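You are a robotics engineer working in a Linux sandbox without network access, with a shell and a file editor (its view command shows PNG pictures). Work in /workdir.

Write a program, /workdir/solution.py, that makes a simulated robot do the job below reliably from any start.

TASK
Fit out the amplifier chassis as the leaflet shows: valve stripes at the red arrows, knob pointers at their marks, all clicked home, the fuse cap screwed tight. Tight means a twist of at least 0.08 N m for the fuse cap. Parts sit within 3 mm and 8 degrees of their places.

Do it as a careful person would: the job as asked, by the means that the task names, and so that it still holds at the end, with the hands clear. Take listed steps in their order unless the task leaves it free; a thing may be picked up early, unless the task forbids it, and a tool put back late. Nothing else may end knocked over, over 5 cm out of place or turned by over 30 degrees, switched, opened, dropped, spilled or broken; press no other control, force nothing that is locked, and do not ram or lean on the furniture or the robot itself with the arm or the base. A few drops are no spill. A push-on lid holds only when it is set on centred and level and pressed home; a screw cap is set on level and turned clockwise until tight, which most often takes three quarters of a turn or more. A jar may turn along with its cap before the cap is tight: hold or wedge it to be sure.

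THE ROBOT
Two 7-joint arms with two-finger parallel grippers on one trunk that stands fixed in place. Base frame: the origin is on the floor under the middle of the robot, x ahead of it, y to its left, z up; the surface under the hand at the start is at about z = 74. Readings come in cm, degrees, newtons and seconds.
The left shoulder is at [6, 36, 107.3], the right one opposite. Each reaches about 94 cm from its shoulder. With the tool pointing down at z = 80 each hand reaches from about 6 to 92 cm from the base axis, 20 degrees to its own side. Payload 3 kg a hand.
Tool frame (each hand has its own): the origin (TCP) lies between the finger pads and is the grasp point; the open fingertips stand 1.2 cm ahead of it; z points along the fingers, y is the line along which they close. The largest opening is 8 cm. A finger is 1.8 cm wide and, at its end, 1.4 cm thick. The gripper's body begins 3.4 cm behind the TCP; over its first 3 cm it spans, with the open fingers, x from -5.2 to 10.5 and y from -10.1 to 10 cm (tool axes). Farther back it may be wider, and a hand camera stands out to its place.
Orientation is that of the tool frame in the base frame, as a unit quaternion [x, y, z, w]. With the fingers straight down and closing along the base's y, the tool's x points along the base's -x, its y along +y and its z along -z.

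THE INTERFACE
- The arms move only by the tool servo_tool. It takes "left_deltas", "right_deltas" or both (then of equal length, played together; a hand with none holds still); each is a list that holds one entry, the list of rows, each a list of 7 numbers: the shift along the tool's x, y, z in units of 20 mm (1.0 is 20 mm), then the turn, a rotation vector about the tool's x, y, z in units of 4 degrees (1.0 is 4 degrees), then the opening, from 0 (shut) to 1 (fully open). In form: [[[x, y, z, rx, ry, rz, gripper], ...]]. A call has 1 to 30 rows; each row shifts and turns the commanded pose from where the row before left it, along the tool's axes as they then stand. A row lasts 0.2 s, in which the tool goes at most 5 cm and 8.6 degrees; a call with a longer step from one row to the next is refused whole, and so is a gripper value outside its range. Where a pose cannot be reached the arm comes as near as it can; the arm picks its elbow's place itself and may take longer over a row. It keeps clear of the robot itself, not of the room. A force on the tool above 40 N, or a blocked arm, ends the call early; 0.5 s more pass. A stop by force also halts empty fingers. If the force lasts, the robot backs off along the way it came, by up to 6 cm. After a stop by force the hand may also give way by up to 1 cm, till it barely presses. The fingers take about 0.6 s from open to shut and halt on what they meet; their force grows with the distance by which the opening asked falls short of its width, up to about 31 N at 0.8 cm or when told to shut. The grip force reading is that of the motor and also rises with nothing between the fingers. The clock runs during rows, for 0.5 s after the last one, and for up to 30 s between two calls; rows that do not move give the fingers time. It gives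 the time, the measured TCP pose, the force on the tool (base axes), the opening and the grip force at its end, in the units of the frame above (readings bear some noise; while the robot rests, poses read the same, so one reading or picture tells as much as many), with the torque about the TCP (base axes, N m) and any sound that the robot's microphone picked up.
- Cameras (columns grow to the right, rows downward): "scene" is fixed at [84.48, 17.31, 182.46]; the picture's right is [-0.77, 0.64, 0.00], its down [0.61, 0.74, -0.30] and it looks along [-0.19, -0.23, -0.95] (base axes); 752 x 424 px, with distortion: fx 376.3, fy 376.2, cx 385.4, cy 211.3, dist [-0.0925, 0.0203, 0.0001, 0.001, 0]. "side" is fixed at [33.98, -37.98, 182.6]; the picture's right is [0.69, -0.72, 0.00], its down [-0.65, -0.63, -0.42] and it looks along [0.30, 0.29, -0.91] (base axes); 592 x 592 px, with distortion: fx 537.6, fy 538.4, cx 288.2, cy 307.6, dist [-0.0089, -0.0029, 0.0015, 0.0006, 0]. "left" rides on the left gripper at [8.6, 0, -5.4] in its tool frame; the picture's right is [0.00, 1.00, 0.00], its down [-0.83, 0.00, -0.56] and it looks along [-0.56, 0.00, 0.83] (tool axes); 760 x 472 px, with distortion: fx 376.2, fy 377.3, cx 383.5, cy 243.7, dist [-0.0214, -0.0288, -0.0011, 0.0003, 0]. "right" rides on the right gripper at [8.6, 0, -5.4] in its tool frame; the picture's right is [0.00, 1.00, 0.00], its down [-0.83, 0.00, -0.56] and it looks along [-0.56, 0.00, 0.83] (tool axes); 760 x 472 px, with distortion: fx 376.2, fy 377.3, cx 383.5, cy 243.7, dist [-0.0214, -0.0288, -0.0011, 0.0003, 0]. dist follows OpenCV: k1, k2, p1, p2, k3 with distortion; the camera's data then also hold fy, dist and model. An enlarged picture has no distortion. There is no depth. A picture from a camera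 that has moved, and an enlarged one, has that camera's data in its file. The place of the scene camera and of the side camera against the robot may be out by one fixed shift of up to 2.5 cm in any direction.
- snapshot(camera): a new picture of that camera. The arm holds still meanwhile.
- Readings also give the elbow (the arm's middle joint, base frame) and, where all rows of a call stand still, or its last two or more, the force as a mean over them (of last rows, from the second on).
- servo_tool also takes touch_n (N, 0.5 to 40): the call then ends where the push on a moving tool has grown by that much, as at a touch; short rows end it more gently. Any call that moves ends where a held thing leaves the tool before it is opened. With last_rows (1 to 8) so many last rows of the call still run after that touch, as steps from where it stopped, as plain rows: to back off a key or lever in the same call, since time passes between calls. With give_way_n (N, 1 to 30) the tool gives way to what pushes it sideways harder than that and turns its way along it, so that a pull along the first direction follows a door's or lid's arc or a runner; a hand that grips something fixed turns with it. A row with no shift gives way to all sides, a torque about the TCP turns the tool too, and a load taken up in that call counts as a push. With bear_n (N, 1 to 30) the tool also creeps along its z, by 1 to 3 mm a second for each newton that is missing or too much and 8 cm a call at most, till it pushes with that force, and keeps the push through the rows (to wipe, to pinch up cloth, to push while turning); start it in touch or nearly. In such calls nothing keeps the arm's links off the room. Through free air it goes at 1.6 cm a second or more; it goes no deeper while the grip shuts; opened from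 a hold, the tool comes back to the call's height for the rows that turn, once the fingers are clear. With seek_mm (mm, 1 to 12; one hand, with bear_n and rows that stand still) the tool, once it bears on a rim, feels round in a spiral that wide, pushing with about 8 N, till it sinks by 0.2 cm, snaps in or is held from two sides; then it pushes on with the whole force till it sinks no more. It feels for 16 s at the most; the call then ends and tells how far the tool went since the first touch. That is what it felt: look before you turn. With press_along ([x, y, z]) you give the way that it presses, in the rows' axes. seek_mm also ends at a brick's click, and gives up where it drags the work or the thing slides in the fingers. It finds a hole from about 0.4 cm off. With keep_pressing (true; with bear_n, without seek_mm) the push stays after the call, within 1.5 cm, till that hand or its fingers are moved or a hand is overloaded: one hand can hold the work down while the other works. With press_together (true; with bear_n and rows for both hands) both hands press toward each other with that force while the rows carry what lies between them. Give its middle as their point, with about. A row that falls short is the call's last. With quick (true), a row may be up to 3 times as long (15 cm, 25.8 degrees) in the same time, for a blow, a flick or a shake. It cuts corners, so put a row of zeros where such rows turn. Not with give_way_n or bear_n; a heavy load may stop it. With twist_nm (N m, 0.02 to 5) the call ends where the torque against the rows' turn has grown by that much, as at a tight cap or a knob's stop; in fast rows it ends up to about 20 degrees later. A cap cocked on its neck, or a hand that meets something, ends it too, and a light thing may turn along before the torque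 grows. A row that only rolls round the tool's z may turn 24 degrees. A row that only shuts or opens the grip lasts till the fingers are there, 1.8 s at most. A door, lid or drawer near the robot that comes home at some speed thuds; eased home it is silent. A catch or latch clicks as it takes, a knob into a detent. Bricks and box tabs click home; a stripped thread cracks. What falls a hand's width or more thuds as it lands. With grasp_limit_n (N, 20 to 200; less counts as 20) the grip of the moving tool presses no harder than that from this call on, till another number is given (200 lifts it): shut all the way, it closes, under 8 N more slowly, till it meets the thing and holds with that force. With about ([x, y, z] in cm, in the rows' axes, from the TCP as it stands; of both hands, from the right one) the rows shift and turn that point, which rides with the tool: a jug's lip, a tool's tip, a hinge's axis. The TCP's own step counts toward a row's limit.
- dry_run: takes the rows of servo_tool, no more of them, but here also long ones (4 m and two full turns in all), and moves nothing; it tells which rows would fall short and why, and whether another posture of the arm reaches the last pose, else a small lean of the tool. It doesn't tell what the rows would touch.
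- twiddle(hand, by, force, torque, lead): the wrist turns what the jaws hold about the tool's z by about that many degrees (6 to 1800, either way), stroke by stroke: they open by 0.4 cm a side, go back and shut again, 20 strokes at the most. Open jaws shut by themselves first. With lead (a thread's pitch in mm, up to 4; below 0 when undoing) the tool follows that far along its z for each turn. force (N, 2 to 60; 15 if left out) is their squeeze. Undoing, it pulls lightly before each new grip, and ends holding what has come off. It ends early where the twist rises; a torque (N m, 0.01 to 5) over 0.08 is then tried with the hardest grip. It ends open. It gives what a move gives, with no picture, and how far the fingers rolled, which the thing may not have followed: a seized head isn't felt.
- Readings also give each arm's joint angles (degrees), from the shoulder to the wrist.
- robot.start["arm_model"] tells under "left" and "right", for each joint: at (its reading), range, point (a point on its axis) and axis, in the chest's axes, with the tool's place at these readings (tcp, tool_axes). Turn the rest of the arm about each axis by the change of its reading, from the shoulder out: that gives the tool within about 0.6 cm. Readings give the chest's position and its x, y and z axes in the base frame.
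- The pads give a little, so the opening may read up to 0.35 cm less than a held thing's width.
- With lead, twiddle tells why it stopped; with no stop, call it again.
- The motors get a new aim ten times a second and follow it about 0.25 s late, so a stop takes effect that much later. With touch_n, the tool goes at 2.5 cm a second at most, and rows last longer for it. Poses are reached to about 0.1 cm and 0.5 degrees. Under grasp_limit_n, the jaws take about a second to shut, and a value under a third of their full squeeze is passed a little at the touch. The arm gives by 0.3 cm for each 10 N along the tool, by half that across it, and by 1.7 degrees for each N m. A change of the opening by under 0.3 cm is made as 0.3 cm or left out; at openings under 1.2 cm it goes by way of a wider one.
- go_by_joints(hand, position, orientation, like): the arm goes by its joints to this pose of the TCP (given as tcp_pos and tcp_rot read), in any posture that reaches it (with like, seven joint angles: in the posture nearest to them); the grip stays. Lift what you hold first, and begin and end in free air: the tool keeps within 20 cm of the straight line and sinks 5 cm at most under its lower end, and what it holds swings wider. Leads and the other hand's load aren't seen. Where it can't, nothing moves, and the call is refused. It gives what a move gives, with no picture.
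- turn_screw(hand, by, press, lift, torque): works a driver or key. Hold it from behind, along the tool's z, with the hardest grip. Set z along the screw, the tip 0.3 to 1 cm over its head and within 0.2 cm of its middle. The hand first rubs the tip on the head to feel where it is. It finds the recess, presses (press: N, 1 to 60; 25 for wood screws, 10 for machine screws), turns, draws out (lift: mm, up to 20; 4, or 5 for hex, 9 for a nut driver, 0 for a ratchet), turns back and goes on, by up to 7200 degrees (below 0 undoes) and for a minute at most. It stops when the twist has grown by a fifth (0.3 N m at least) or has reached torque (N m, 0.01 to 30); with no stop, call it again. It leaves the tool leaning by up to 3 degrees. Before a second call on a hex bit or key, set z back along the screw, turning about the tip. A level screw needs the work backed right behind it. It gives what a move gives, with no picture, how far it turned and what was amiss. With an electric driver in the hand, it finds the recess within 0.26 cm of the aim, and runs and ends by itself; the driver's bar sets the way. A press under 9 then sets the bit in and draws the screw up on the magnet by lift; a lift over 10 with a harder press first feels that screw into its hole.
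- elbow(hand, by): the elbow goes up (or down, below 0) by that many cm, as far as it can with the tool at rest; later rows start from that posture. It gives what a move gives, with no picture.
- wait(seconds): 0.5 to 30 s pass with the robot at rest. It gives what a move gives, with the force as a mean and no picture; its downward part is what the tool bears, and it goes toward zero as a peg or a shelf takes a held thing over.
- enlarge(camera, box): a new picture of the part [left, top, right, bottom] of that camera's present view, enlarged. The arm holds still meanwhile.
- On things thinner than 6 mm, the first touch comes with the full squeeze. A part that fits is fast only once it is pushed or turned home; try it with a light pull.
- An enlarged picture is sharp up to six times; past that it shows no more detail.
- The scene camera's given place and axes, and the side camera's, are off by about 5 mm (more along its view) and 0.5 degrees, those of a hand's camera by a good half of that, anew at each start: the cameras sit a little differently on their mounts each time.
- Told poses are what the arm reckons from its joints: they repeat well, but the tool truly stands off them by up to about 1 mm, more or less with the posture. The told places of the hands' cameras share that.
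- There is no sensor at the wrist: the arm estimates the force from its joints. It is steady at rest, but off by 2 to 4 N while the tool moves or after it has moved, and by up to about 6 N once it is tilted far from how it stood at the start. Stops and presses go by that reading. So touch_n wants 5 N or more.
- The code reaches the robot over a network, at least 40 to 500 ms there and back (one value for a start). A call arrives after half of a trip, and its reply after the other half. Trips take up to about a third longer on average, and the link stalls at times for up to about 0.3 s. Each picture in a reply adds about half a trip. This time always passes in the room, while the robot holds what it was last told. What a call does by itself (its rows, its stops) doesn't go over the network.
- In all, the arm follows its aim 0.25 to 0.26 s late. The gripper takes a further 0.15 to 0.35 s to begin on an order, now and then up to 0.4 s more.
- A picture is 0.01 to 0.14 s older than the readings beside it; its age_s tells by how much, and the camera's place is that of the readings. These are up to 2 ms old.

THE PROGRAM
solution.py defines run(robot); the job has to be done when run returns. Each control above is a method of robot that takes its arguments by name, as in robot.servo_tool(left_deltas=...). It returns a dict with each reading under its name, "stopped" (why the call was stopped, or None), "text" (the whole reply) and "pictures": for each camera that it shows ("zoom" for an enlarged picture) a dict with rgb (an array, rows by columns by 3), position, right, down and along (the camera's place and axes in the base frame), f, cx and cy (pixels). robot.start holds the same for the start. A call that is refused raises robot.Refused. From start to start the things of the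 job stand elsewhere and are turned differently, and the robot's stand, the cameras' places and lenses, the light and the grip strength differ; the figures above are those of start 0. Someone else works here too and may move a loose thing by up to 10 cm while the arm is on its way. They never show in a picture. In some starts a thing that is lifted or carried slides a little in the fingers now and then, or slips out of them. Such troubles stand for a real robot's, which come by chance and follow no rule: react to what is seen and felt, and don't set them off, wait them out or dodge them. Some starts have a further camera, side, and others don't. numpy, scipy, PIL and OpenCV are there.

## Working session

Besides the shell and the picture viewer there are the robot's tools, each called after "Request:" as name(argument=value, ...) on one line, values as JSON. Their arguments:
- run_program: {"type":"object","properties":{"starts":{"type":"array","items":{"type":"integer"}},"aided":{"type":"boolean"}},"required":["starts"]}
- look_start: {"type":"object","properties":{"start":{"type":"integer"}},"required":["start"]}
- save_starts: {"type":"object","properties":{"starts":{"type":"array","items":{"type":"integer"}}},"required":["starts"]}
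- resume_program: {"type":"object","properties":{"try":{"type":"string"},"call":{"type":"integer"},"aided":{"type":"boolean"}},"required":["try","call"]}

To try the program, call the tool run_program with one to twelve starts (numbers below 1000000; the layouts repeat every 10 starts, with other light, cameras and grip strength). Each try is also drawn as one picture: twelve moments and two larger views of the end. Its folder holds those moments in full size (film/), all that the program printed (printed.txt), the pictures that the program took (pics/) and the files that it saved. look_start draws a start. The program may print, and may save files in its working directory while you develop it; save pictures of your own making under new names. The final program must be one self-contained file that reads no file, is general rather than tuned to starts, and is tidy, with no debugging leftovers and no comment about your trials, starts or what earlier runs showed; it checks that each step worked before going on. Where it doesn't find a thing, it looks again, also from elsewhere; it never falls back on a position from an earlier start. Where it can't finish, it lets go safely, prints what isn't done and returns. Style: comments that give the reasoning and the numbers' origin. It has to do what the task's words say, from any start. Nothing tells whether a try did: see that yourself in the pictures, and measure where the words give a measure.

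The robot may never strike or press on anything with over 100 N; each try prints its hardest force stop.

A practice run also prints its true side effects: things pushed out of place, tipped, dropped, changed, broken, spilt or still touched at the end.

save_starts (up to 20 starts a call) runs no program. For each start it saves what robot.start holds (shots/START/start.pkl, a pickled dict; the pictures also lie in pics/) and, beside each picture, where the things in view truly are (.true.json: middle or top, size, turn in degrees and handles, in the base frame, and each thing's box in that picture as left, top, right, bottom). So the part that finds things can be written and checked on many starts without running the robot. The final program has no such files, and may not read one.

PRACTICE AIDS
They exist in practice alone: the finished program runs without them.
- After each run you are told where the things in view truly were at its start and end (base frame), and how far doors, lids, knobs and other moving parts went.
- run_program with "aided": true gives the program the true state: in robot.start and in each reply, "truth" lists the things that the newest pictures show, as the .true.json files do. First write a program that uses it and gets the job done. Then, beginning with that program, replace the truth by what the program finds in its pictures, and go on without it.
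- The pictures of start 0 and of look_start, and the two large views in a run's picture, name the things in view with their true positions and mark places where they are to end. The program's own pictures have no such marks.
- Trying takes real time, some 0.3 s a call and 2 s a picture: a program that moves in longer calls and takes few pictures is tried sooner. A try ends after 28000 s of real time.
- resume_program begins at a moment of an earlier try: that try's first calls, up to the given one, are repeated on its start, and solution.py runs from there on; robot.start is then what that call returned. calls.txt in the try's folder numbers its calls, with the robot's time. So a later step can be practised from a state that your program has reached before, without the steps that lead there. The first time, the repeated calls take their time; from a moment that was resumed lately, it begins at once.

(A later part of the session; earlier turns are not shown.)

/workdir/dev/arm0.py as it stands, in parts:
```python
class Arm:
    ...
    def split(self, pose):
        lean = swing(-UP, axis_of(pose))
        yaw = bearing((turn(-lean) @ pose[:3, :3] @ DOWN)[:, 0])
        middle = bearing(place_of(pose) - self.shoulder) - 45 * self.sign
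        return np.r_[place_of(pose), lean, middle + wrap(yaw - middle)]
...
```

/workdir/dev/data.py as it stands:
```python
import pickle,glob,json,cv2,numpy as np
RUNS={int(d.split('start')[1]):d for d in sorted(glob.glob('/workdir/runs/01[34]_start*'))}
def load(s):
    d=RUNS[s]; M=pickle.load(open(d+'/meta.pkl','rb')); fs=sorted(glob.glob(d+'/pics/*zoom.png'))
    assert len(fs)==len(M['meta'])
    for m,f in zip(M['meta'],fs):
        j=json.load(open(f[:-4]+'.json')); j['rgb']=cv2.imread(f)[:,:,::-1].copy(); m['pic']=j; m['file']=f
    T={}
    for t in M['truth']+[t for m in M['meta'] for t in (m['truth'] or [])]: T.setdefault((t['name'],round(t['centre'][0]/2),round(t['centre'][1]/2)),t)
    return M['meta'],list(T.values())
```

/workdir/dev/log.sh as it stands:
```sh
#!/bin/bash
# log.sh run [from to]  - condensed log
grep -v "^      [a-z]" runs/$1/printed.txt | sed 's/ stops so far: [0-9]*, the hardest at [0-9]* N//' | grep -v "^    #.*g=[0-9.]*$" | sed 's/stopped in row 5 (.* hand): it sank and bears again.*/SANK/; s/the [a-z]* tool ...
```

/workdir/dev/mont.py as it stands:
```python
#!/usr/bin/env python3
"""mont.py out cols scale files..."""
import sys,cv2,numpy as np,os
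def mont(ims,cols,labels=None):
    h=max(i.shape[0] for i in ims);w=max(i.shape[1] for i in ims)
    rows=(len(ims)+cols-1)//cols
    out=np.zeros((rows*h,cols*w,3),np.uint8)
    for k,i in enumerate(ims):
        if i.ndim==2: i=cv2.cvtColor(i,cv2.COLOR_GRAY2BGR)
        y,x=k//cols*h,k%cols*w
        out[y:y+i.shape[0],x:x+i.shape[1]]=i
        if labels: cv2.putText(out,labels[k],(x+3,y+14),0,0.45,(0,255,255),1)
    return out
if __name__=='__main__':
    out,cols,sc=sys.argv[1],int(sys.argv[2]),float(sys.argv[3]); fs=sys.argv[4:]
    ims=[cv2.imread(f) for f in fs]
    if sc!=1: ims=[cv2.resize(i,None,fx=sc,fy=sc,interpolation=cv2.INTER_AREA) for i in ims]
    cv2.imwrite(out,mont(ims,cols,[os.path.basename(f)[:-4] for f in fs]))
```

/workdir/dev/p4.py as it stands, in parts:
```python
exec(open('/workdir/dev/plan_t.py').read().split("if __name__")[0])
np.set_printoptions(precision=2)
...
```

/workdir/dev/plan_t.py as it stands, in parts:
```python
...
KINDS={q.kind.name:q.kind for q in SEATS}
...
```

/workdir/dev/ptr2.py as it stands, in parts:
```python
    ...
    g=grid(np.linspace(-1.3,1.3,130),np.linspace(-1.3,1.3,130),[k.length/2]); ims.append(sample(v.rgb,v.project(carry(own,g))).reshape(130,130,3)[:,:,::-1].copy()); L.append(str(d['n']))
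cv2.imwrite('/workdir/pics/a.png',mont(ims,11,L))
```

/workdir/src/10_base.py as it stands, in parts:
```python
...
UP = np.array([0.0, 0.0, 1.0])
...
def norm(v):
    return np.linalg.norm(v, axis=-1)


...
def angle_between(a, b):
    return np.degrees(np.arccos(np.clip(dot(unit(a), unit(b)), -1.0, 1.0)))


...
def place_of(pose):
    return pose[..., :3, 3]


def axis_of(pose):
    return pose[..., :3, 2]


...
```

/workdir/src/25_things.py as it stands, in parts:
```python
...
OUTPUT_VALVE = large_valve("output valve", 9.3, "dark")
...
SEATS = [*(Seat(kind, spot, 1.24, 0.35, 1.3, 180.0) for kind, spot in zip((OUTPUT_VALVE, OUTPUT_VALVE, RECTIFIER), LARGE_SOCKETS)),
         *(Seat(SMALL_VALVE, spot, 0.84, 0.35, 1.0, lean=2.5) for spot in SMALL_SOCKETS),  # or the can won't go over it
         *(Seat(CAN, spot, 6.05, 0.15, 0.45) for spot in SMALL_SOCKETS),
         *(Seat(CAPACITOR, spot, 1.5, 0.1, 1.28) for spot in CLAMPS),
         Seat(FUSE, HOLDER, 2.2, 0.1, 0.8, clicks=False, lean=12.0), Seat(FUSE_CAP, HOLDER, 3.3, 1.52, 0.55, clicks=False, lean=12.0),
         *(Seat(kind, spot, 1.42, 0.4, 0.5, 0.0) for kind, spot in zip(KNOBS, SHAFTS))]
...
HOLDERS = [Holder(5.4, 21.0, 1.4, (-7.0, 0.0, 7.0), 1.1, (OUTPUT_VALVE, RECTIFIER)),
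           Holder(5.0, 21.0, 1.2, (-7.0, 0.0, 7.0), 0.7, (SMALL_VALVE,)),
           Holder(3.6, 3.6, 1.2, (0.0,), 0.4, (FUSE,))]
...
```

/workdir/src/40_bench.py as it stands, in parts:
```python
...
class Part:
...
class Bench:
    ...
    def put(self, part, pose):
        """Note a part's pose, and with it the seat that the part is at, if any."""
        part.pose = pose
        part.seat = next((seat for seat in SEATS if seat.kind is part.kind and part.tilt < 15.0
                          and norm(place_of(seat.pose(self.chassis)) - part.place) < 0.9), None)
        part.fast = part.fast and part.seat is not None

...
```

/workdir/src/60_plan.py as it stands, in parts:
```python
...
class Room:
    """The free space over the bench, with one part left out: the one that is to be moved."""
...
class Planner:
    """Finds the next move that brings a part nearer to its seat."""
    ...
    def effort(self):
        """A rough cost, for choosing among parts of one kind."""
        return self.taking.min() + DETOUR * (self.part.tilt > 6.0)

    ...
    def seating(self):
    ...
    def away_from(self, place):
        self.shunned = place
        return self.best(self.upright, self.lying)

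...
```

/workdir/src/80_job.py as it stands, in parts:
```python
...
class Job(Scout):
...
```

```bash
cd /workdir && W=200 dev/log.sh 030_start13 0 150 | head -90; sed -n '/^found/,/^===/p' runs/030_start13/printed.txt | head -24 | cut -c1-200
```

```text
 locate #0 from [68. 0. 79.3] tilt 0.0/0 spin 0.0
 outline #3 score 0.86 [76.78 -0.95 79.54] tilt 0.1/90 spin -0.4
 chassis #22 n 307 (([0.04, 0.01, 0.02]), 0.88)
 chassis #22 n 362 (([ 0.02, 0. , -0. ]), 0.88)
 chassis #22 n 386 (([-0.02, 0.02, -0.01]), 0.88)
 chassis #22 n 354 (([-0.01, 0.03, -0.02]), 0.87)
 chassis #22 n 416 (([-0.12, -0.1 , 0.04]), 0.86)
 chassis #22 n 335 (([-0.01, 0.01, 0.01]), 0.89)
 chassis #22 n 385 (([ 0.02, -0. , -0.01]), 0.88)
 chassis #22 n 239 (([ 0.04, -0.04, -0. ]), 0.89)
 located #22 [76.58 -1. 79.44] tilt 0.1/113 spin 0.1 | [76.5, -1.0, 80.1] tilt 0 yaw -90.0
 unwind #81 left [-64.5, -27.0, 82.0, 122.1, 31.9, 64.7, -72.8]
found 18 #85 t=181 real=174 chassis [76.58 -1. 79.44] tilt 0.1/113 spin 0.1 holders 3
=== 0 output valve #85 t=181 real=174
 study #85-89 output valve views 2 score 0.72 [85.09 28.99 79.83] tilt 0.0/150 spin -154.7 marked True moved [ 0.03 -0.01 0. ] | [85.0, 29.0, 79.7] tilt 0 yaw -65.0
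 move #89 left cost 2.7 lean 8/8 w 2.8 op 4.8 from [85.09 28.99 82.98] to [82.16 11.52 87.58] SEAT 
 hover #91 score 0.68 shift [-0.05 0.03 -0.01]
 gripped #94 o=2.73 hold [0.43 0. 3.11]
 held #97 score 0.71 shift [-0.01 0.07 -0.01] spin -0.0 at [82.17 11.55 86.61] | [82.1, 11.5, 86.5] tilt 0 yaw -90.0
 chassis #97 n 202 (([ 0.01, 0.01, -0.01]), 0.88)
 #99 t=242 l {'touch_n': 7.0} p=[82.13, 11.48, 88.31] F=[-0.5, -1.2, 1.3] o=2.73 g=35.7 TOUCH
 #100 t=247 l {'touch_n': 33.0} p=[81.98, 11.57, 87.46] F=[4.0, -4.8, 24.0] o=2.73 g=36.4 heard: snap
 press #101 ok True above -0.09 off [-0.11 0.12]
 study #104-106 output valve views 2 score 0.84 [82.1 11.54 84.42] tilt 0.0/151 spin -179.5 marked True moved [-0.01 -0.08 0.09] off seat [-0.08 0.02 -0. ] | [82.0, 11.5, 84.3] tilt 1 yaw -90.0
=== 1 output valve #106 t=257 real=223
 study #106-113 output valve views 3 score 0.69 [89.59 23.19 76.48] tilt 92.2/-87 spin 3.2 moved [-0.32 0.03 0.03] | [89.5, 23.1, 76.3] tilt 92 yaw -166.0
 study #113-117 small valve views 2 score 0.89 [79.96 24.62 75.91] tilt 89.6/-91 spin -0.7 moved [-0.36 0.07 0.01] | [79.9, 24.5, 75.8] tilt 90 yaw 179.0
 move #117 left cost 47.7 lean 0/10 w 5.7 op 6.5 from [79.96 24.62 76.51] to [67.69 32.95 76.51] 
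 hover #120 score 0.80 shift [ 0.01 -0.02 0.01]
 gripped #123 o=5.61 hold [0.05 0. 0.59]
 held #126 score 0.83 shift [0.02 0.11 0.03] spin -0.0 at [67.62 33.07 77.66] | [67.5, 33.0, 77.4] tilt 90 yaw 152.0
 #127 t=322 l {'touch_n': 5.0} p=[67.7, 32.97, 76.69] F=[0.0, 0.0, 2.9] o=5.59 g=35.3 TOUCH
 study #129-136 output valve views 3 score 0.71 [89.61 23.18 76.46] tilt 92.3/-87 spin 3.1 moved [ 0.02 -0.01 -0.02] | [89.5, 23.1, 76.3] tilt 92 yaw -166.0
 study #136-140 rectifier valve views 2 score 0.79 [85.07 36.02 79.03] tilt 0.0/66 spin -145.0 marked True moved [-0. 0.01 0. ] | [85.0, 36.0, 78.9] tilt 0 yaw -55.0
 study #140-144 small valve views 2 score 0.89 [76.06 29.02 78.28] tilt 0.0/164 spin 0.0 moved [-0. 0.01 -0. ] | [76.0, 29.0, 78.1] tilt 0 yaw -90.0
Trouble: the output valve can't be taken.
SEAT FAILED 1
=== 2 rectifier valve #144 t=378 real=308
 study #144-148 rectifier valve views 2 score 0.89 [85.09 35.99 79.03] tilt 0.0/99 spin -145.2 marked True moved [ 0.03 -0.02 0. ] | [85.0, 36.0, 78.9] tilt 0 yaw -55.0
 move #148 left cost 6.0 lean 15/15 w 2.8 op 4.8 from [85.09 35.99 81.38] to [82.19 -1.48 85.99] SEAT 
 hover #150 score 0.73 shift [-0.01 0.03 -0. ]
found 18 #85 t=181 real=174 chassis [76.58 -1.   79.44] tilt 0.1/113 spin 0.1 holders 3
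      rectifier valve [85.07 36.   79.03] tilt 0.0/-118 spin 0.1 | truth rectifier valve [85.0, 36.0, 78.9] tilt 0 yaw -55.0
      output valve [85.06 29.01 79.83] tilt 0.0/-155 spin 0.1 | truth output valve [85.0, 29.0, 79.7] tilt 0 yaw -65.0
      small valve [76.06 29.01 78.28] tilt 0.0/-104 spin 0.0 | truth small valve [76.0, 29.0, 78.1] tilt 0 yaw -90.0
      small valve [76.05 36.01 78.28] tilt 0.0/164 spin 0.0 | truth small valve [76.0, 36.0, 78.1] tilt 0 yaw -90.0
      fuse [ 76.08 -39.97  76.52] tilt 0.0/-159 spin 0.0 | truth glass fuse [76.0, -40.0, 76.4] tilt 0 yaw -90.0
      filter capacitor [ 73.31 -23.5   76.66] tilt 89.6/-173 spin -81.3 | truth filter capacitor [73.3, -23.5, 76.5] tilt 90 yaw 49.0
      screening can [ 86.56 -30.97  78.18] tilt 0.0/-179 spin 0.0 | truth screening can [86.5, -31.0, 78.0] tilt 0 yaw -90.0
      screening can [ 86.56 -37.97  78.18] tilt 0.0/154 spin -0.0 | truth screening can [86.5, -38.0, 78.0] tilt 0 yaw -90.0
      filter capacitor [ 67.47 -24.15  76.68] tilt 89.8/-100 spin -10.3 | truth filter capacitor [67.4, -24.1, 76.5] tilt 90 yaw -5.0
      output valve [89.91 23.16 76.45] tilt 91.2/-87 spin 3.1 | truth output valve [89.8, 23.1, 76.3] tilt 92 yaw -87.0
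      screening can [ 80.99 -26.18  76.28] tilt 89.9/-180 spin -0.0 | truth screening can [80.9, -26.2, 76.2] tilt 90 yaw -21.0
      small valve [80.31 24.55 75.9 ] tilt 90.5/-91 spin -1.4 | truth small valve [80.2, 24.5, 75.8] tilt 90 yaw 89.0
      red knob [ 68.99 -36.68  75.84] tilt 0.0/105 spin 0.0 | truth red pointer knob [68.9, -36.7, 75.7] tilt 0 yaw 161.0
      yellow knob [ 54.34 -26.52  75.03] tilt 0.0/45 spin 0.0 
      fuse cap [ 62.6  -43.68  76.01] tilt 0.0/29 spin 0.0 
      green knob [65.38 39.31 75.84] tilt 0.0/-158 spin 0.0 | truth green pointer knob [65.3, 39.3, 75.7] tilt 0 yaw -107.0
      white knob [66.27 26.24 75.84] tilt 0.0/137 spin 0.5 
      blue knob [67.1  22.03 75.84] tilt 0.0/79 spin 0.0 | truth blue pointer knob [67.0, 22.0, 75.7] tilt 0 yaw -115.0
=== 0 output valve #85 t=181 real=174
found 18 #542 t=1410 real=1118 chassis [76.62 -0.98 79.44] tilt 0.1/113 spin 0.1 holders 3
      fuse [ 76.08 -39.97  76.52] tilt 0.0/-159 spin 0.0 | truth glass fuse [76.0, -40.0, 76.4] tilt 0 yaw -90.0
      output valve [89.61 23.18 76.46] tilt 92.3/-87 spin 3.1 | truth output valve [89.5, 23.1, 76.3] tilt 92 yaw -166.0
      fuse cap [ 62.6  -43.68  76.01] tilt 0.0/29 spin 0.0 
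```

```bash
cd /workdir && W=200 dev/log.sh 030_start13 835 1100 | head -130
```

```text
 study #837-839 white knob views 2 score 0.83/0.68 [69.3 -9.09 80.74] tilt 0.0/69 spin 0.5 marked True moved [0.14 0.05 0.25] off seat [-0. 0.07 -0. ] 
 study #839-843 red knob views 2 score 0.98/0.68 [69.27 12.03 80.72] tilt 0.0/-160 spin 0.7 marked True moved [-0.01 0.05 -0. ] off seat [-0.02 0. -0. ] | [69.2, 12.0, 80.6] tilt 0 yaw -89.0
 study #843-849 output valve views 3 score 0.88 [82.13 11.57 84.42] tilt 0.0/109 spin -179.9 marked True moved [ 0.03 0. -0. ] off seat [-0.05 0.02 -0.01] | [82.1, 11.5, 84.3] tilt 1 yaw -90.0
 study #849-853 screening can views 2 score 0.92/0.79 [74.79 11.53 82.82] tilt 0.0/100 spin 0.3 moved [ 0.04 -0. 0. ] off seat [ 0.01 -0.01 -0. ] | [74.7, 11.5, 82.7] tilt 0 yaw -90.0
 study #853-857 blue knob views 2 score 0.93/0.63 [69.27 6.73 80.72] tilt 0.0/179 spin 2.5 marked True moved [-0.03 -0.03 -0. ] off seat [-0.02 -0. -0. ] | [69.2, 6.7, 80.6] tilt 0 yaw -88.0
 study #857-861 screening can views 2 score 0.93/0.81 [74.79 5.53 82.83] tilt 0.0/63 spin 30.1 moved [0.03 0.04 0. ] off seat [ 0.01 -0.01 -0. ] | [74.7, 5.5, 82.7] tilt 0 yaw -60.0
 study #861-865 green knob views 2 score 0.97/0.67 [69.27 1.45 80.73] tilt 0.0/146 spin -0.2 marked True moved [ 0.01 -0. 0. ] off seat [-0.02 0.01 -0. ] | [69.2, 1.4, 80.6] tilt 0 yaw -90.0
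 study #865-870 screening can views 2 score 0.93/0.79 [74.8 -0.45 82.83] tilt 0.0/33 spin -130.1 moved [ 0.05 0.05 -0. ] off seat [ 0. 0.01 -0. ] | [74.7, -0.5, 82.7] tilt 0 yaw -156.0
 study #870-874 rectifier valve views 2 score 0.81 [82.14 -1.47 83.64] tilt 0.0/-173 spin 179.6 marked True moved [0.05 0.01 0. ] off seat [-0.06 -0.02 -0.01] | [82.1, -1.5, 83.5] tilt 0 yaw -90.0
 study #874-878 yellow knob views 2 score 0.98/0.66 [69.28 -3.87 80.74] tilt 0.0/-170 spin 0.4 marked True moved [-0.02 0.03 -0. ] off seat [-0.02 -0. -0. ] 
 study #878-882 filter capacitor views 2 score 0.65/0.56 [74.75 -6.81 82.45] tilt 0.0/53 spin -150.0 moved [ 0.09 -0.01 -0. ] off seat [-0.05 -0.05 0. ] | [74.6, -6.9, 82.3] tilt 1 yaw -137.0
 study #882-886 white knob views 2 score 0.89/0.66 [69.23 -9.11 80.74] tilt 0.0/-173 spin 0.6 marked True moved [-0.07 -0.01 0. ] off seat [-0.08 0.06 -0. ] 
 study #886-892 filter capacitor views 2 score 0.79/0.58 [ 74.7 -13.4 82.45] tilt 0.0/0 spin 0.3 moved [-0.02 -0.01 -0. ] off seat [-0.11 -0.04 0. ] | [74.6, -13.4, 82.3] tilt 0 yaw 31.0
=== 1 output valve #892 t=2325 real=1690
 study #892-901 output valve views 3 score 0.67 [89.6 23.19 76.47] tilt 91.9/-87 spin 3.3 moved [-0.01 0.02 0.02] | [89.5, 23.1, 76.3] tilt 92 yaw -166.0
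 move #901 left cost 67.0 lean 23/3 w 2.8 op 3.6 from [91.19 23.24 77.67] to [67. 29.53 77.82] ROLL [ 2.1 0.11 -0. ]
 hover #903 score 0.60 shift [-0.04 0.01 0. ]
 #906 t=2374 l {'touch_n': 7.0} p=[90.44, 23.21, 79.13] F=[-0.6, -0.4, -0.2] o=3.57 g=0.0 TOUCH
 #907 t=2375 l {'touch_n': 7.0} p=[90.5, 23.19, 79.16] F=[-1.5, -0.8, 1.1] o=3.57 g=0.2 TOUCH
Trouble: the output valve or something next to it is in the fingers' way.
found 18 #916 t=2393 real=1734 chassis [76.6 -0.96 79.44] tilt 0.1/113 spin 0.1 holders 3
 study #916-923 output valve views 3 score 0.71 [90.29 23.2 76.45] tilt 92.2/-88 spin 2.4 moved [0. 0.04 0.01] | [90.2, 23.1, 76.3] tilt 92 yaw -8.0
 move #923 left cost 71.1 lean 27/3 w 2.8 op 3.6 from [92.11 23.23 77.61] to [67.06 29.56 77.82] ROLL [ 2.4 0.09 -0. ]
 hover #925 score 0.58 shift [-0.03 -0.01 0. ]
 #927 t=2432 l {'touch_n': 7.0} p=[89.7, 23.08, 78.8] F=[0.3, 1.7, 2.4] o=3.55 g=0.0 TOUCH
 #928 t=2436 l {'touch_n': 7.0} p=[91.45, 23.18, 79.28] F=[-0.7, 0.8, 0.1] o=3.57 g=0.1 TOUCH
 #929 t=2438 l {'touch_n': 7.0} p=[91.59, 23.14, 79.33] F=[1.7, 2.7, 1.4] o=3.55 g=0.0 TOUCH
Trouble: the output valve or something next to it is in the fingers' way.
found 18 #938 t=2456 real=1773 chassis [76.6 -0.96 79.44] tilt 0.1/113 spin 0.1 holders 3
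 study #938-946 output valve views 3 score 0.71 [91.4 23.24 76.47] tilt 92.2/-88 spin 1.8 moved [-0.03 0.05 -0. ] | [91.3, 23.1, 76.3] tilt 92 yaw -1.0
 move #946 left cost 76.8 lean 23/3 w 2.8 op 3.6 from [91.49 23.19 77.66] to [67. 29.53 77.82] ROLL [ 0.6 0.02 -0. ]
 hover #948 score 0.63 shift [-0.03 0.03 -0. ]
 #952 t=2501 l {'touch_n': 7.0} p=[91.52, 23.24, 78.82] F=[0.6, 0.0, -0.6] o=3.57 g=0.1 TOUCH
Trouble: the output valve or something next to it is in the fingers' way.
found 18 #960 t=2518 real=1809 chassis [76.6 -0.96 79.44] tilt 0.1/113 spin 0.1 holders 3
 study #960-965 output valve views 2 score 0.73 [91.84 23.25 76.47] tilt 92.2/-89 spin 0.9 moved [-0.01 0.07 0.02] | [91.7, 23.1, 76.3] tilt 92 yaw -1.0
 move #965 left cost 64.5 lean 27/3 w 2.8 op 3.6 from [91.28 21.05 77.55] to [65.99 27.7 77.82] 
 hover #967 score 0.63 shift [-0.03 -0.03 0. ]
 gripped #970 o=2.65 hold [2.17 0. 1.28]
 held #973 score 0.40 shift [0.01 0.03 0.01] spin -0.0 at [67.1 29.53 78.4 ] | [67.0, 29.5, 78.3] tilt 90 yaw -30.0
 #974 t=2564 l {'touch_n': 5.0} p=[66.0, 27.75, 77.72] F=[0.0, -0.2, 2.0] o=2.62 g=36.1 TOUCH
 study #976-980 output valve views 2 score 0.72 [66.96 29.69 76.48] tilt 92.2/-120 spin -28.0 moved [-0.09 0.03 0.04] | [66.9, 29.6, 76.3] tilt 92 yaw -30.0
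 move #980 left cost 18.7 lean 32/60 w 2.8 op 4.8 from [65.77 27.59 76.82] to [64.6 34.43 81.99] 
 hover #982 score 0.70 shift [ 0. 0.01 -0. ]
 gripped #985 o=2.69 hold [1.88 0. 1.58]
 #987 t=2592 l p=[65.8, 27.52, 79.13] F=[-1.1, -0.1, -0.4] o=0.0 g=28.0 stopped in row 1 (left hand): the held thing left the tool
Trouble: the output valve slipped out of the fingers.
 unwind #990 left [94.5, 48.4, -93.1, 119.0, 47.2, 65.1, 26.7]
found 18 #998 t=2620 real=1870 chassis [76.6 -0.96 79.44] tilt 0.1/113 spin 0.1 holders 3
 study #998-1005 output valve views 3 score 0.73 [66.88 29.4 76.42] tilt 92.1/-120 spin -31.4 moved [0.01 0.05 0.01] | [66.8, 29.3, 76.3] tilt 92 yaw -31.0
 move #1005 left cost 18.7 lean 32/60 w 2.8 op 4.8 from [65.66 27.32 76.77] to [64.6 34.43 81.99] 
 hover #1008 score 0.71 shift [-0.01 -0. 0. ]
 gripped #1011 o=2.69 hold [ 1.81 -0. 1.63]
 held #1014 score 0.79 shift [-0.03 0.03 -0.03] spin 0.0 at [64.6 33.95 81.48] | [64.6, 33.9, 81.5] tilt 0 yaw 11.0
 #1015 t=2675 l {'touch_n': 5.0} p=[64.58, 34.51, 81.8] F=[0.0, -1.8, 5.1] o=2.69 g=35.6 TOUCH
 study #1017-1024 output valve views 3 score 0.88 [64.61 33.98 79.58] tilt 0.0/64 spin -76.7 marked True moved [ 0.01 -0.02 0.12] | [64.6, 33.9, 79.4] tilt 0 yaw 11.0
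 move #1024 left cost 5.3 lean 7/8 w 2.8 op 4.8 from [64.59 33.92 83.23] to [82.14 5.1 88.08] SEAT 
 hover #1026 score 0.74 shift [-0.01 -0.06 -0.01]
 gripped #1029 o=2.69 hold [0.47 0. 3.6 ]
 held #1032 score 0.72 shift [-0.01 0.06 -0.01] spin 0.0 at [82.15 4.94 86.67] | [82.2, 4.9, 86.6] tilt 1 yaw -92.0
 chassis #1032 n 34 (([ 0.01, -0.07, 0. ]), 0.85)
 #1034 t=2721 l {'touch_n': 7.0} p=[82.07, 4.97, 88.78] F=[-1.6, -1.2, 1.7] o=2.69 g=35.8 TOUCH
 #1035 t=2726 l {'touch_n': 33.0} p=[81.88, 5.09, 88.0] F=[5.4, -1.5, 22.9] o=2.69 g=36.2 heard: snap
 press #1036 ok True above -0.05 off [-0.23 0.11]
 study #1039-1041 output valve views 2 score 0.83 [82.08 5.01 84.43] tilt 0.0/171 spin 177.7 marked True moved [ 0.07 -0.07 0.04] off seat [-0.11 0. -0. ] | [82.0, 5.0, 84.3] tilt 1 yaw -92.0
 study #1041-1045 red knob views 2 score 0.97/0.68 [69.29 12.03 80.72] tilt 0.0/-122 spin 0.6 marked True moved [ 0.02 0.04 -0. ] off seat [ 0.01 0.04 -0. ] | [69.2, 12.0, 80.6] tilt 0 yaw -89.0
 study #1045-1049 output valve views 2 score 0.88 [82.15 11.52 84.42] tilt 0.0/150 spin -178.9 marked True moved [ 0.01 -0. 0. ] off seat [-0.04 0.01 -0. ] | [82.1, 11.5, 84.3] tilt 1 yaw -90.0
 study #1049-1053 screening can views 2 score 0.90/0.74 [74.81 11.51 82.82] tilt 0.0/43 spin 0.3 moved [0.01 0.03 0. ] off seat [ 0.02 0.01 -0. ] | [74.7, 11.5, 82.7] tilt 0 yaw -90.0
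 study #1053-1057 blue knob views 2 score 0.95/0.65 [69.27 6.75 80.72] tilt 0.0/-154 spin 2.2 marked True moved [-0. 0.06 0. ] off seat [-0.02 0.06 -0. ] | [69.2, 6.7, 80.6] tilt 0 yaw -88.0
 study #1057-1061 screening can views 2 score 0.95/0.81 [74.8 5.54 82.83] tilt 0.0/74 spin 30.1 moved [-0. 0.05 -0. ] off seat [ 0. 0.04 -0. ] | [74.7, 5.5, 82.7] tilt 0 yaw -60.0
 study #1061-1065 output valve views 2 score 0.80 [82.09 5.04 84.43] tilt 0.0/178 spin 178.0 marked True moved [0.01 0.03 0. ] off seat [-0.11 0.03 -0. ] | [82.0, 5.0, 84.3] tilt 1 yaw -92.0
 study #1065-1069 green knob views 2 score 0.95/0.66 [69.28 1.43 80.73] tilt 0.0/-167 spin -0.2 marked True moved [-0. 0.03 -0. ] off seat [-0.02 0.04 -0. ] | [69.2, 1.4, 80.6] tilt 0 yaw -90.0
 study #1069-1073 screening can views 2 score 0.92/0.77 [74.77 -0.46 82.83] tilt 0.0/111 spin -130.1 moved [-0.03 0.04 0. ] off seat [-0.03 0.04 -0. ] | [74.7, -0.5, 82.7] tilt 0 yaw -156.0
 study #1073-1077 rectifier valve views 2 score 0.81 [82.11 -1.48 83.64] tilt 0.0/178 spin 179.7 marked True moved [-0.03 0.03 0. ] off seat [-0.09 0.01 -0.01] | [82.1, -1.5, 83.5] tilt 0 yaw -90.0
 study #1077-1081 yellow knob views 2 score 0.98/0.66 [69.28 -3.87 80.74] tilt 0.0/-163 spin 0.5 marked True moved [-0. 0.04 -0. ] off seat [-0.02 0.03 -0. ] 
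 study #1081-1086 filter capacitor views 2 score 0.80/0.59 [74.73 -6.83 82.45] tilt 0.0/99 spin -150.0 moved [-0.03 0.02 -0. ] off seat [-0.08 -0.03 0. ] | [74.6, -6.9, 82.3] tilt 1 yaw -137.0
 study #1086-1090 white knob views 2 score 0.82/0.66 [69.23 -9.1 80.74] tilt 0.0/153 spin 0.8 marked True moved [-0. 0.05 0. ] off seat [-0.08 0.11 -0. ] 
 study #1090-1097 filter capacitor views 2 score 0.90/0.60 [ 74.7 -13.4 82.45] tilt 0.0/-35 spin 0.3 moved [-0. 0.04 -0. ] off seat [-0.11 0. 0. ] | [74.6, -13.4, 82.3] tilt 0 yaw 31.0
RESULT ++++++++++++++++++ troubles 6 t=2875 real=2012 calls=1098
```

```bash
cd /workdir && cat dev/plan_t.py; W=200 dev/log.sh 030_start19 85 415 | grep -v "^ *chassis\|^ *held\|^ *press\|touch_n': 33" | head -130
```

```text
exec(open("/workdir/dev/env.py").read())
import pickle
np.set_printoptions(precision=1,suppress=True,linewidth=200)
KINDS={q.kind.name:q.kind for q in SEATS}
class R: start=pickle.load(open(sorted(glob.glob('/workdir/shots/*/start.pkl'))[0],'rb'))
def world(s):
    ch,F,ground,fixed,bare,H,leaf=pickle.load(open(f'/workdir/dev/world{s}.pkl','rb'))
    B=Bench(ch); B.ground,B.fixed,B.bare,B.leaflet=ground,fixed,bare,leaf; B.holders=[(HOLDERS[i],p) for i,p in H]
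    for h,p in B.holders: p[2,3]=B.table+MAT_HEIGHT+h.height
    B.parts=[Part(KINDS[n],p) for n,p in F]; return B
def simulate(B,rng,seats=SEATS):
    job=Job(R); job.bench=B; job.study=lambda part: setattr(part,'marked',part.tilt<45); out=[]
    for p in B.parts: p.pose=p.pose@frame(yawed(rng.uniform(0,360)))
    for seat in seats:
        line=seat.kind.name[:8]+':'
        for hop in range(10):
            try: p,m=job.choose(seat)
            except Stuck:
                p=min((p for p in B.parts if p.kind is seat.kind and not p.seat),key=lambda p:p.tilt)
                line+=f' FAIL {p.place-place_of(B.chassis)} tilt {p.tilt:.0f}'; p.pose=seat.pose(B.chassis); p.seat=seat; break
            lean=lambda T:angle_between(axis_of(T),-UP)
            if p.kind is not seat.kind: line+=f' <{p.kind.name[:8]}{(p.place-place_of(B.chassis))[:2]}>'
            p.pose=m.end@np.linalg.inv(m.start)@m.pose if m.width else m.pose
            if not m.width: line+=f' SHOVE{place_of(m.start)}{place_of(m.end)}'
            line+=f' {m.arm.side[0]}{lean(m.start):.0f}/{lean(m.end):.0f}'+('E' if m.width>4 else '')+(f'R{norm(m.roll):.1f}' if m.roll.any() else '')+('s' if m.opening-m.width<0.9 else '')+f'({m.cost:.0f})'+('_' if p.tilt>45 else '')
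            if m.seat: p.seat=seat; p.pose=seat.pose(B.chassis); break
        out.append(line)
    return out
if __name__=='__main__':
  for s in map(int,sys.argv[1:]):
    t0=time.time(); B=world(s); have=[p.kind for p in B.parts]
    if len(have)<18: print('start',s,'incomplete'); continue
    print('start',s,' | '.join(simulate(B,np.random.default_rng(s),SEATS[:int(os.environ.get('N',18))])),round(time.time()-t0),flush=True)
found 18 #85 t=175 real=143 chassis [ 71.64 -11.14 79.34] tilt 0.1/-121 spin 0.2 holders 3
=== 0 output valve #85 t=175 real=143
 study #85-89 output valve views 2 score 0.75 [80.12 18.92 79.72] tilt 0.0/135 spin -154.4 marked True moved [-0. -0.02 0. ] | [80.0, 19.0, 79.7] tilt 0 yaw -65.0
 move #89 left cost 1.8 lean 8/7 w 2.8 op 4.8 from [80.12 18.92 82.87] to [77.19 1.37 87.51] SEAT 
 hover #91 score 0.66 shift [ 0.04 -0.04 -0. ]
 gripped #94 o=2.7 hold [0.34 0. 3.04]
 #99 t=237 l {'touch_n': 7.0} p=[77.11, 1.36, 87.87] F=[0.7, 1.4, -2.5] o=2.7 g=38.2 TOUCH
 study #104-106 output valve views 2 score 0.83 [77.14 1.44 84.36] tilt 0.0/155 spin -179.9 marked True moved [-0.08 0.05 0.13] off seat [-0.05 0.07 -0. ] | [77.1, 1.5, 84.3] tilt 1 yaw -91.0
=== 1 output valve #106 t=251 real=188
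 study #106-110 output valve views 2 score 0.69 [80.09 11.88 79.72] tilt 0.0/-42 spin 160.7 marked True moved [-0. -0.07 0. ] | [80.0, 12.0, 79.7] tilt 0 yaw -110.0
 move #110 left cost 4.2 lean 7/7 w 2.8 op 4.8 from [80.05 11.94 83.36] to [77.16 -5.1 88. ] SEAT 
 hover #112 score 0.64 shift [-0.04 0.02 -0.01]
 gripped #115 o=2.7 hold [0.46 0. 3.72]
 #120 t=280 l {'touch_n': 7.0} p=[77.11, -5.12, 88.76] F=[0.1, 0.9, 0.5] o=2.67 g=37.8 TOUCH
 study #125-131 output valve views 2 score 0.78 [77.14 -5.07 84.35] tilt 0.0/175 spin 178.7 marked True moved [ 0.03 -0.07 0.13] off seat [-0.03 0.03 -0. ] | [77.0, -5.0, 84.3] tilt 1 yaw -91.0
=== 2 rectifier valve #131 t=308 real=229
 unwind #131 right [160.9, -53.2, -122.9, 81.0, -39.7, 55.1, -20.0]
 study #131-138 rectifier valve views 2 score 0.83 [80.07 25.89 78.92] tilt 0.0/-29 spin -144.7 marked True moved [-0.05 -0.06 0. ] | [80.0, 26.0, 78.9] tilt 0 yaw -55.0
 move #138 left cost 11.3 lean 7/8 w 2.8 op 4.8 from [80.07 25.89 81.27] to [50. 0. 80.24] 
 hover #140 score 0.79 shift [ 0.06 0. -0. ]
 gripped #143 o=2.7 hold [ 0.27 -0. 2.39]
 #147 t=355 l {'touch_n': 5.0} p=[50.0, 0.04, 80.2] F=[-1.8, 1.1, 0.6] o=2.7 g=38.1 TOUCH
 study #149-153 rectifier valve views 2 score 0.77 [50.08 0.06 77.89] tilt 0.0/-12 spin 90.3 marked True moved [0.1 0.06 0.14] | [50.0, 0.1, 77.8] tilt 0 yaw 180.0
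 move #153 right cost 1.6 lean 0/0 w 2.8 op 4.8 from [50.08 0.06 80.24] to [ 77.19 -11.6 85.9 ] SEAT 
 hover #157 score 0.81 shift [-0.05 -0.11 -0. ]
 gripped #160 o=2.73 hold [-0.01 0. 2.29]
 #165 t=398 r {'touch_n': 7.0} p=[77.24, -11.56, 86.51] F=[-0.4, 2.1, 0.7] o=2.73 g=37.8 TOUCH
 study #170-174 rectifier valve views 3 score 0.61 [ 77.23 -11.68 83.55] tilt 0.0/-135 spin -177.8 marked True moved [ 0.07 -0.09 0.09] off seat [-0.01 -0.07 -0. ] | [77.0, -11.6, 83.5] tilt 1 yaw -90
=== 3 small valve #174 t=418 real=298
 study #174-180 small valve views 2 score 0.86 [71.08 25.94 78.17] tilt 0.0/-1 spin -0.1 moved [-0.01 -0.02 0. ] | [71.0, 26.0, 78.1] tilt 0 yaw -90.0
 move #180 left cost 2.0 lean 0/0 w 2.0 op 4.0 from [71.08 25.94 79.82] to [69.8 1.37 84.21] SEAT 
 hover #182 score 0.81 shift [ 0.08 0.06 -0. ]
 gripped #185 o=1.95 hold [0. 0. 1.72]
 #190 t=461 l {'touch_n': 7.0} p=[69.84, 1.33, 84.9] F=[0.7, -0.3, 1.7] o=1.95 g=37.9 TOUCH
 study #195-197 small valve views 2 score 0.88 [69.73 1.47 82.55] tilt 0.0/-92 spin 120.1 moved [ 0.08 -0.05 0.11] off seat [-0.1 0.07 -0. ] | [69.7, 1.4, 82.4] tilt 1 yaw 30.0
=== 4 small valve #197 t=476 real=335
 study #197-201 small valve views 2 score 0.90 [71.05 18.98 78.17] tilt 0.0/-43 spin -0.1 moved [-0.04 0.04 0. ] | [71.0, 19.0, 78.1] tilt 0 yaw -90.0
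 move #201 left cost 2.5 lean 7/8 w 2.0 op 4.0 from [71.05 18.98 79.82] to [69.84 -4.59 84.2 ] SEAT 
 hover #203 score 0.78 shift [-0. -0.07 -0. ]
 gripped #206 o=1.95 hold [-0.19 -0. 1.6 ]
 #212 t=512 l {'touch_n': 7.0} p=[69.72, -4.5, 84.74] F=[-0.3, 0.6, 2.0] o=1.95 g=37.8 TOUCH
 study #217-219 small valve views 2 score 0.83 [69.76 -4.51 82.55] tilt 0.0/121 spin 150.1 moved [ 0.08 -0.03 0.12] off seat [-0.04 0.03 -0. ] | [69.7, -4.5, 82.4] tilt 1 yaw 60.0
=== 5 small valve #219 t=527 real=375
 study #219-223 small valve views 2 score 0.80 [75.23 12.27 75.87] tilt 89.6/-106 spin -16.2 moved [-0.28 0.1 0.05] | [75.2, 12.2, 75.8] tilt 90 yaw 163.0
 move #223 left cost 51.2 lean 0/0 w 2.0 op 4.0 from [75. 11.47 77.18] to [62.23 14.34 77.12] 
 hover #225 score 0.73 shift [0.01 0.03 0. ]
Trouble: the small valve isn't between the fingers as it should be.
found 18 #239 t=572 real=405 chassis [ 71.62 -11.03 79.34] tilt 0.1/-121 spin 0.2 holders 3
 study #239-243 small valve views 2 score 0.84 [75.62 12.15 75.86] tilt 89.6/-106 spin -16.3 moved [-0.02 0.06 0.01] | [75.5, 12.1, 75.8] tilt 90 yaw -17.0
 move #243 left cost 57.5 lean 3/3 w 2.0 op 2.8 from [75.09 10.6 77.17] to [62.69 14.99 77.12] 
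 hover #245 score 0.68 shift [ 0.01 -0.02 0. ]
 gripped #248 o=1.65 hold [1.66 0. 1.65]
 #249 t=599 l {'touch_n': 20.0} p=[75.26, 10.62, 78.19] F=[-0.6, -0.7, -0.2] o=0.0 g=29.8 stopped in row 2 (left hand): the held thing left the tool
Trouble: the small valve slipped out of the fingers.
found 18 #258 t=618 real=433 chassis [ 71.62 -11.03 79.34] tilt 0.1/-121 spin 0.2 holders 3
 study #258-262 small valve views 2 score 0.83 [75.68 12.14 75.86] tilt 89.5/-97 spin -7.1 moved [-0.05 0.05 0.01] | [75.6, 12.1, 75.8] tilt 90 yaw -7.0
 move #262 left cost 58.3 lean 3/3 w 2.0 op 2.8 from [75.6 12.11 77.16] to [61.89 13.61 77.12] 
 hover #264 score 0.70 shift [0. 0.04 0. ]
 #266 t=644 l {'touch_n': 7.0} p=[75.6, 12.14, 77.45] F=[-1.3, -1.0, 0.6] o=2.8 g=0.1 TOUCH
 #267 t=645 l p=[75.82, 12.24, 78.08] F=[-1.2, 0.7, 0.2] o=0.0 g=29.2 stopped in row 1 (left hand): the force on the tool passed its limit at 40 N (the readings are from after the stop)
Trouble: the small valve isn't between the fingers as it should be.
found 18 #276 t=664 real=463 chassis [ 71.62 -11.03 79.34] tilt 0.1/-121 spin 0.2 holders 3
 study #276-280 small valve views 2 score 0.82 [76.16 12.11 75.89] tilt 89.5/-96 spin -5.8 moved [-0.08 0.09 0.05] | [76.1, 12.0, 75.8] tilt 90 yaw -6.0
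 move #280 left cost 57.0 lean 0/0 w 2.0 op 4.0 from [76. 10.48 77.21] to [62.63 15.03 77.12] 
 hover #282 score 0.73 shift [-0.01 0.01 0. ]
 #284 t=689 l {'touch_n': 7.0} p=[76.01, 10.52, 77.5] F=[-1.3, -0.3, -0.1] o=4.0 g=0.1 TOUCH
Trouble: the small valve isn't between the fingers as it should be.
found 18 #296 t=712 real=494 chassis [ 71.62 -11.03 79.34] tilt 0.1/-121 spin 0.2 holders 3
 study #296-300 small valve views 2 score 0.79 [76.24 12.05 75.85] tilt 89.6/-94 spin -4.4 moved [-0.04 0.03 -0. ] | [76.1, 12.0, 75.8] tilt 90 yaw -4.0
 move #300 left cost 62.7 lean 3/3 w 2.0 op 2.8 from [76.1 11.22 77.15] to [62.29 14.3 77.12] 
 hover #302 score 0.67 shift [-0. 0.03 0. ]
 #304 t=739 l {'touch_n': 7.0} p=[76.13, 11.21, 77.49] F=[-1.0, -0.4, 1.1] o=2.8 g=0.1 TOUCH
 #305 t=741 l p=[76.31, 11.11, 78.13] F=[-0.8, 0.4, 2.8] o=0.0 g=28.8 stopped in row 1 (left hand): the force on the tool passed its limit at 40 N (the readings are from after the stop)
Trouble: the small valve isn't between the fingers as it should be.
found 18 #314 t=760 real=526 chassis [ 71.62 -11.03 79.34] tilt 0.1/-121 spin 0.2 holders 3
 study #314-318 small valve views 2 score 0.79 [75.86 12.05 75.88] tilt 89.7/-89 spin 1.0 moved [-0.04 0.04 0.02] | [75.8, 12.0, 75.8] tilt 90 yaw 1.0
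 move #318 left cost 64.5 lean 0/0 w 2.0 op 4.0 from [75.86 12.01 77.18] to [61.83 13.64 77.12] 
 hover #320 score 0.63 shift [0.01 0.03 0. ]
 #323 t=790 l p=[76.17, 12.07, 78.08] F=[-0.6, 0.2, 5.0] o=1.25 g=3.6 stopped in row 1 (left hand): the force on the tool passed its limit at 40 N (the readings are from after the stop)
Trouble: the small valve isn't between the fingers as it should be.
found 18 #333 t=811 real=559 chassis [ 71.62 -11.03 79.34] tilt 0.1/-121 spin 0.2 holders 3
 study #333-337 small valve views 2 score 0.79 [75.78 12.02 75.84] tilt 89.7/-88 spin 1.6 moved [-0.01 0.02 -0. ] | [75.7, 12.0, 75.8] tilt 90 yaw 1.0
 move #337 left cost 66.2 lean 3/3 w 2.0 op 2.8 from [74.85 10.34 77.14] to [62.69 14.99 77.12] ROLL [-0.9 -0.03 0. ]
 hover #339 score 0.62 shift [-0.02 0.01 0. ]
 #343 t=843 l {'touch_n': 7.0} p=[74.79, 10.33, 77.47] F=[-0.8, -1.2, 0.3] o=2.8 g=0.3 TOUCH
Trouble: the small valve isn't between the fingers as it should be.
found 18 #354 t=866 real=593 chassis [ 71.62 -11.03 79.34] tilt 0.1/-121 spin 0.2 holders 3
 study #354-358 small valve views 2 score 0.78 [76.13 12.05 75.85] tilt 90.0/-88 spin 1.5 moved [-0.02 0.04 0.01] | [76.0, 12.0, 75.8] tilt 90 yaw 1.0
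 move #358 left cost 68.6 lean 3/3 w 2.0 op 2.8 from [76.1 10.4 77.15] to [62.69 14.99 77.12] 
 hover #360 score 0.65 shift [-0. -0.02 0. ]
 gripped #363 o=1.65 hold [1.69 0. 1.67]
 #364 t=897 l {'touch_n': 20.0} p=[76.07, 10.29, 78.1] F=[-0.4, 0.3, 0.1] o=0.0 g=28.9 stopped in row 3 (left hand): the held thing left the tool
Trouble: the small valve slipped out of the fingers.
found 18 #373 t=916 real=621 chassis [ 71.62 -11.03 79.34] tilt 0.1/-121 spin 0.2 holders 3
 study #373-377 small valve views 2 score 0.78 [76.36 12. 75.85] tilt 89.6/-91 spin -1.1 moved [-0.03 0.03 0. ] | [76.3, 12.0, 75.8] tilt 90 yaw -1.0
 move #377 left cost 73.1 lean 3/3 w 2.0 op 2.8 from [74.79 11.99 77.15] to [49.91 -0.01 76.32] ROLL [-1.5 0.03 0. ]
 hover #379 score 0.66 shift [-0.03 0.04 0. ]
 #383 t=950 l {'touch_n': 7.0} p=[74.84, 11.97, 77.88] F=[0.0, -0.1, 1.4] o=2.8 g=0.5 TOUCH
Trouble: the small valve or something next to it is in the fingers' way.
found 18 #391 t=967 real=651 chassis [ 71.62 -11.03 79.34] tilt 0.1/-121 spin 0.2 holders 3
 study #391-395 small valve views 2 score 0.76 [75.92 12. 75.84] tilt 90.0/-91 spin -1.1 moved [-0.03 0.05 -0. ] | [75.8, 12.0, 75.8] tilt 90 yaw -1.0
 move #395 left cost 14.6 lean 15/15 w 0.0 op 0.0 from [75.44 7.85 76.89] to [75.51 11.55 76.89] 
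 study #400-404 small valve views 2 score 0.79 [76.09 15.05 75.86] tilt 89.8/-92 spin 88.2 moved [0.12 0.05 0.02] | [76.0, 15.0, 75.8] tilt 90 yaw -1.0
 move #404 left cost 40.4 lean 0/10 w 5.7 op 7.7 from [75.64 15.06 76.46] to [49.71 0.17 75.69] 
 hover #406 score 0.64 shift [-0.02 0. 0. ]
 gripped #409 o=5.6 hold [-0.41 -0. 0.57]
 #413 t=1035 l {'touch_n': 5.0} p=[49.73, 0.23, 75.7] F=[-0.2, 0.0, 0.7] o=5.6 g=38.1 TOUCH
 study #415-419 small valve views 2 score 0.87 [49.43 0.56 75.08] tilt 89.6/-119 spin -26.9 moved [-0.59 0.43 0.01] | [49.3, 0.5, 75.0] tilt 90 yaw -30.0
```

```bash
cd /workdir && cat dev/env.py; cat > dev/wp.py <<'EOF'
exec(open('/workdir/dev/plan_t.py').read().split("if __name__")[0])
def load(path):
    ch,F,ground,fixed,bare,H,leaf=pickle.load(open(path,'rb'))
    B=Bench(ch); B.ground,B.fixed,B.bare,B.leaflet=ground,fixed,bare,leaf; B.holders=[(HOLDERS[i],p) for i,p in H]
    B.parts=[Part(KINDS[n],p) for n,p in F]
    for p in B.parts: B.put(p,p.pose); p.marked=p.tilt<45
    job=Job(R); job.bench=B; job.study=lambda part: setattr(part,'marked',part.tilt<45)
    return job,B
def show(B):
    R_=Room(B)
    im=np.clip((R_.heights-74)*18,0,255).astype(np.uint8)[150:500,150:750][::-1,::-1]
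    im=cv2.applyColorMap(im,cv2.COLORMAP_TURBO)
    cv2.imwrite('/workdir/pics/a.png',cv2.resize(im,None,fx=2,fy=2,interpolation=cv2.INTER_NEAREST))
def md(m):
    lean=lambda T:angle_between(axis_of(T),-UP)
    return None if m is None else f'{m.arm.side} cost {m.cost:.1f} lean {lean(m.start):.0f}/{lean(m.end):.0f} w {m.width:.1f} op {m.opening:.1f} {place_of(m.start)} -> {place_of(m.end)} roll {m.roll}'
EOF
cat > /tmp/d1.py <<'EOF'
exec(open('/workdir/dev/wp.py').read())
job,B=load('/workdir/runs/030_start13/world_144.pkl'); show(B)
part=[p for p in B.parts if p.kind is OUTPUT_VALVE and not p.seat][0]
seat=SEATS[1]
P=Planner(B,job.arms,part,seat); print(P.effort(),P.roll)
for o in B.parts:
    if o is not part and not o.seat and norm(o.place-part.place)<25:
        Q=Planner(B,job.arms,part,seat,o); print(o.kind.name,o.place,norm(o.place-part.place),Q.effort(),Q.roll)
        Q=Planner(B,job.arms,o,next(s for s in SEATS if s.kind is o.kind)); print('   take',Q.taking.min(), md(Q.away_from(part.place)), len(Q.spots), Q.seating.min())
EOF
OMP_NUM_THREADS=1 python3 /tmp/d1.py
```

```text
import sys,glob,time; sys.path.insert(0,'/workdir/dev')
from data import load,RUNS
from mont import mont
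for f in sorted(glob.glob('/workdir/src/[0-9]*.py')): exec(compile(open(f).read(),f,'exec'))
class FakeArm:
    def __init__(s,side): s.side=side; s.mount=np.eye(4); s.white=np.ones(3); s.tool=None
def views_of(s):
    M,T=load(s); arms={k:FakeArm(k) for k in('left','right')}; V=[]
    for m in M:
        v=View(m['pic'],arms[m['side']],m['target']); v.tag=m['tag']; v.tool=m['tool']; v.file=m['file']; v.target=m['target']
        for sg in(-1,1): v.hide(carry(m['tool'],np.r_[corners((-1.1,1.1),(sg*3.9,sg*5.6),(1.35,-1)),corners((-1.3,1.3),(sg*3.9,sg*7),(-3.5,-2))]))
        V.append(v)
    return V,T,arms
def draw(v,items,gain=1.0):
    im=np.ascontiguousarray((255*np.clip(v.rgb[:,:,::-1]*gain/255.,0,1)**0.8).astype(np.uint8))
    for shape,pose,*c in items:
        X,T,w=v.outline(shape,pose[None])
        for u in v.project(X[0][w[0]>0]):
            if abs(u).max()<3000: cv2.circle(im,(int(u[0]*16),int(u[1]*16)),20,c[0] if c else (0,255,0),-1,cv2.LINE_AA,4)
    return im
def crop(v,im,X,cm,size=260):
    u=v.project(np.array([X]))[0]; h=cm*v.f/norm(X-place_of(v.camera))/2; k=size/(2*h)
    return cv2.warpAffine(im,np.array([[k,0,-(u[0]-h)*k],[0,k,-(u[1]-h)*k]]),(size,size),flags=cv2.INTER_AREA if k<1 else cv2.INTER_CUBIC)
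import os; DEBUG=os.environ.get('DEBUG')
33.0765013035186 [ 2.1  0.1 -0. ]
rectifier valve [85.1 36.  79. ] 13.860739727999722 33.0765013035186 [ 2.1  0.1 -0. ]
   take 0.24984124385365816 None 5 3.1581632345489283
small valve [76.1 29.  78.3] 14.86853278648907 33.0765013035186 [ 2.1  0.1 -0. ]
   take 8.286576078595901e-10 None 5 0.45282626386911107
small valve [76.1 36.  78.3] 18.753036264265223 33.0765013035186 [ 2.1  0.1 -0. ]
   take 2.4293945090315473e-09 None 5 0.45282626386911107
small valve [67.6 33.1 76.1] 24.16357618021712 33.0765013035186 [ 2.1  0.1 -0. ]
   take 2.960185092779107 left cost 20.8 lean 37/52 w 2.0 op 4.0 [66.5 31.2 76.8] -> [67.5 33.7 80. ] roll [0. 0. 0.] 5 0.45282626386911107
white knob [66.3 26.2 75.8] 23.544722848281847 33.0765013035186 [ 2.1  0.1 -0. ]
   take 0.7543674836703262 left cost 17.5 lean 15/15 w 2.3 op 4.3 [66.3 26.2 76.4] -> [64.8 26.6 76.4] roll [0. 0. 0.] 5 1.500055653138817
blue knob [67.1 22.  75.8] 22.548455413911398 33.0765013035186 [ 2.1  0.1 -0. ]
   take 0.5775236964627184 None 5 0.5000162343845054
```

```bash
cd /workdir && cat > /tmp/d1.py <<'EOF'
exec(open('/workdir/dev/wp.py').read())
job,B=load('/workdir/runs/030_start13/world_144.pkl'); show(B)
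part=[p for p in B.parts if p.kind is OUTPUT_VALVE and not p.seat][0]
seat=SEATS[1]
P=Planner(B,job.arms,part,seat); print(P.effort(),P.roll, np.array(P.spots), [c.min((1,2)) for _,c in P.stands])
im=cv2.imread('/workdir/pics/a.png'); b=cv2.resize((B.bare*255).astype(np.uint8)[150:500,150:750][::-1,::-1],None,fx=2,fy=2,interpolation=cv2.INTER_NEAREST)
cv2.imwrite('/workdir/pics/a.png',cv2.resize(np.vstack([im,cv2.cvtColor(b,cv2.COLOR_GRAY2BGR)]),None,fx=0.6,fy=0.6))
EOF
OMP_NUM_THREADS=1 python3 /tmp/d1.py
```

```text
33.0765013035186 [ 2.1  0.1 -0. ] [[ 87.6 -21.4  74.9]
 [ 73.4 -31.   74.9]
 [ 65.4 -31.8  74.9]
 [ 78.2 -33.   74.9]
 [ 65.4 -31.8  74.9]] [array([inf, 2.8]), array([inf,  0.]), array([inf,  0.]), array([inf,  0.]), array([inf,  0.])]
```

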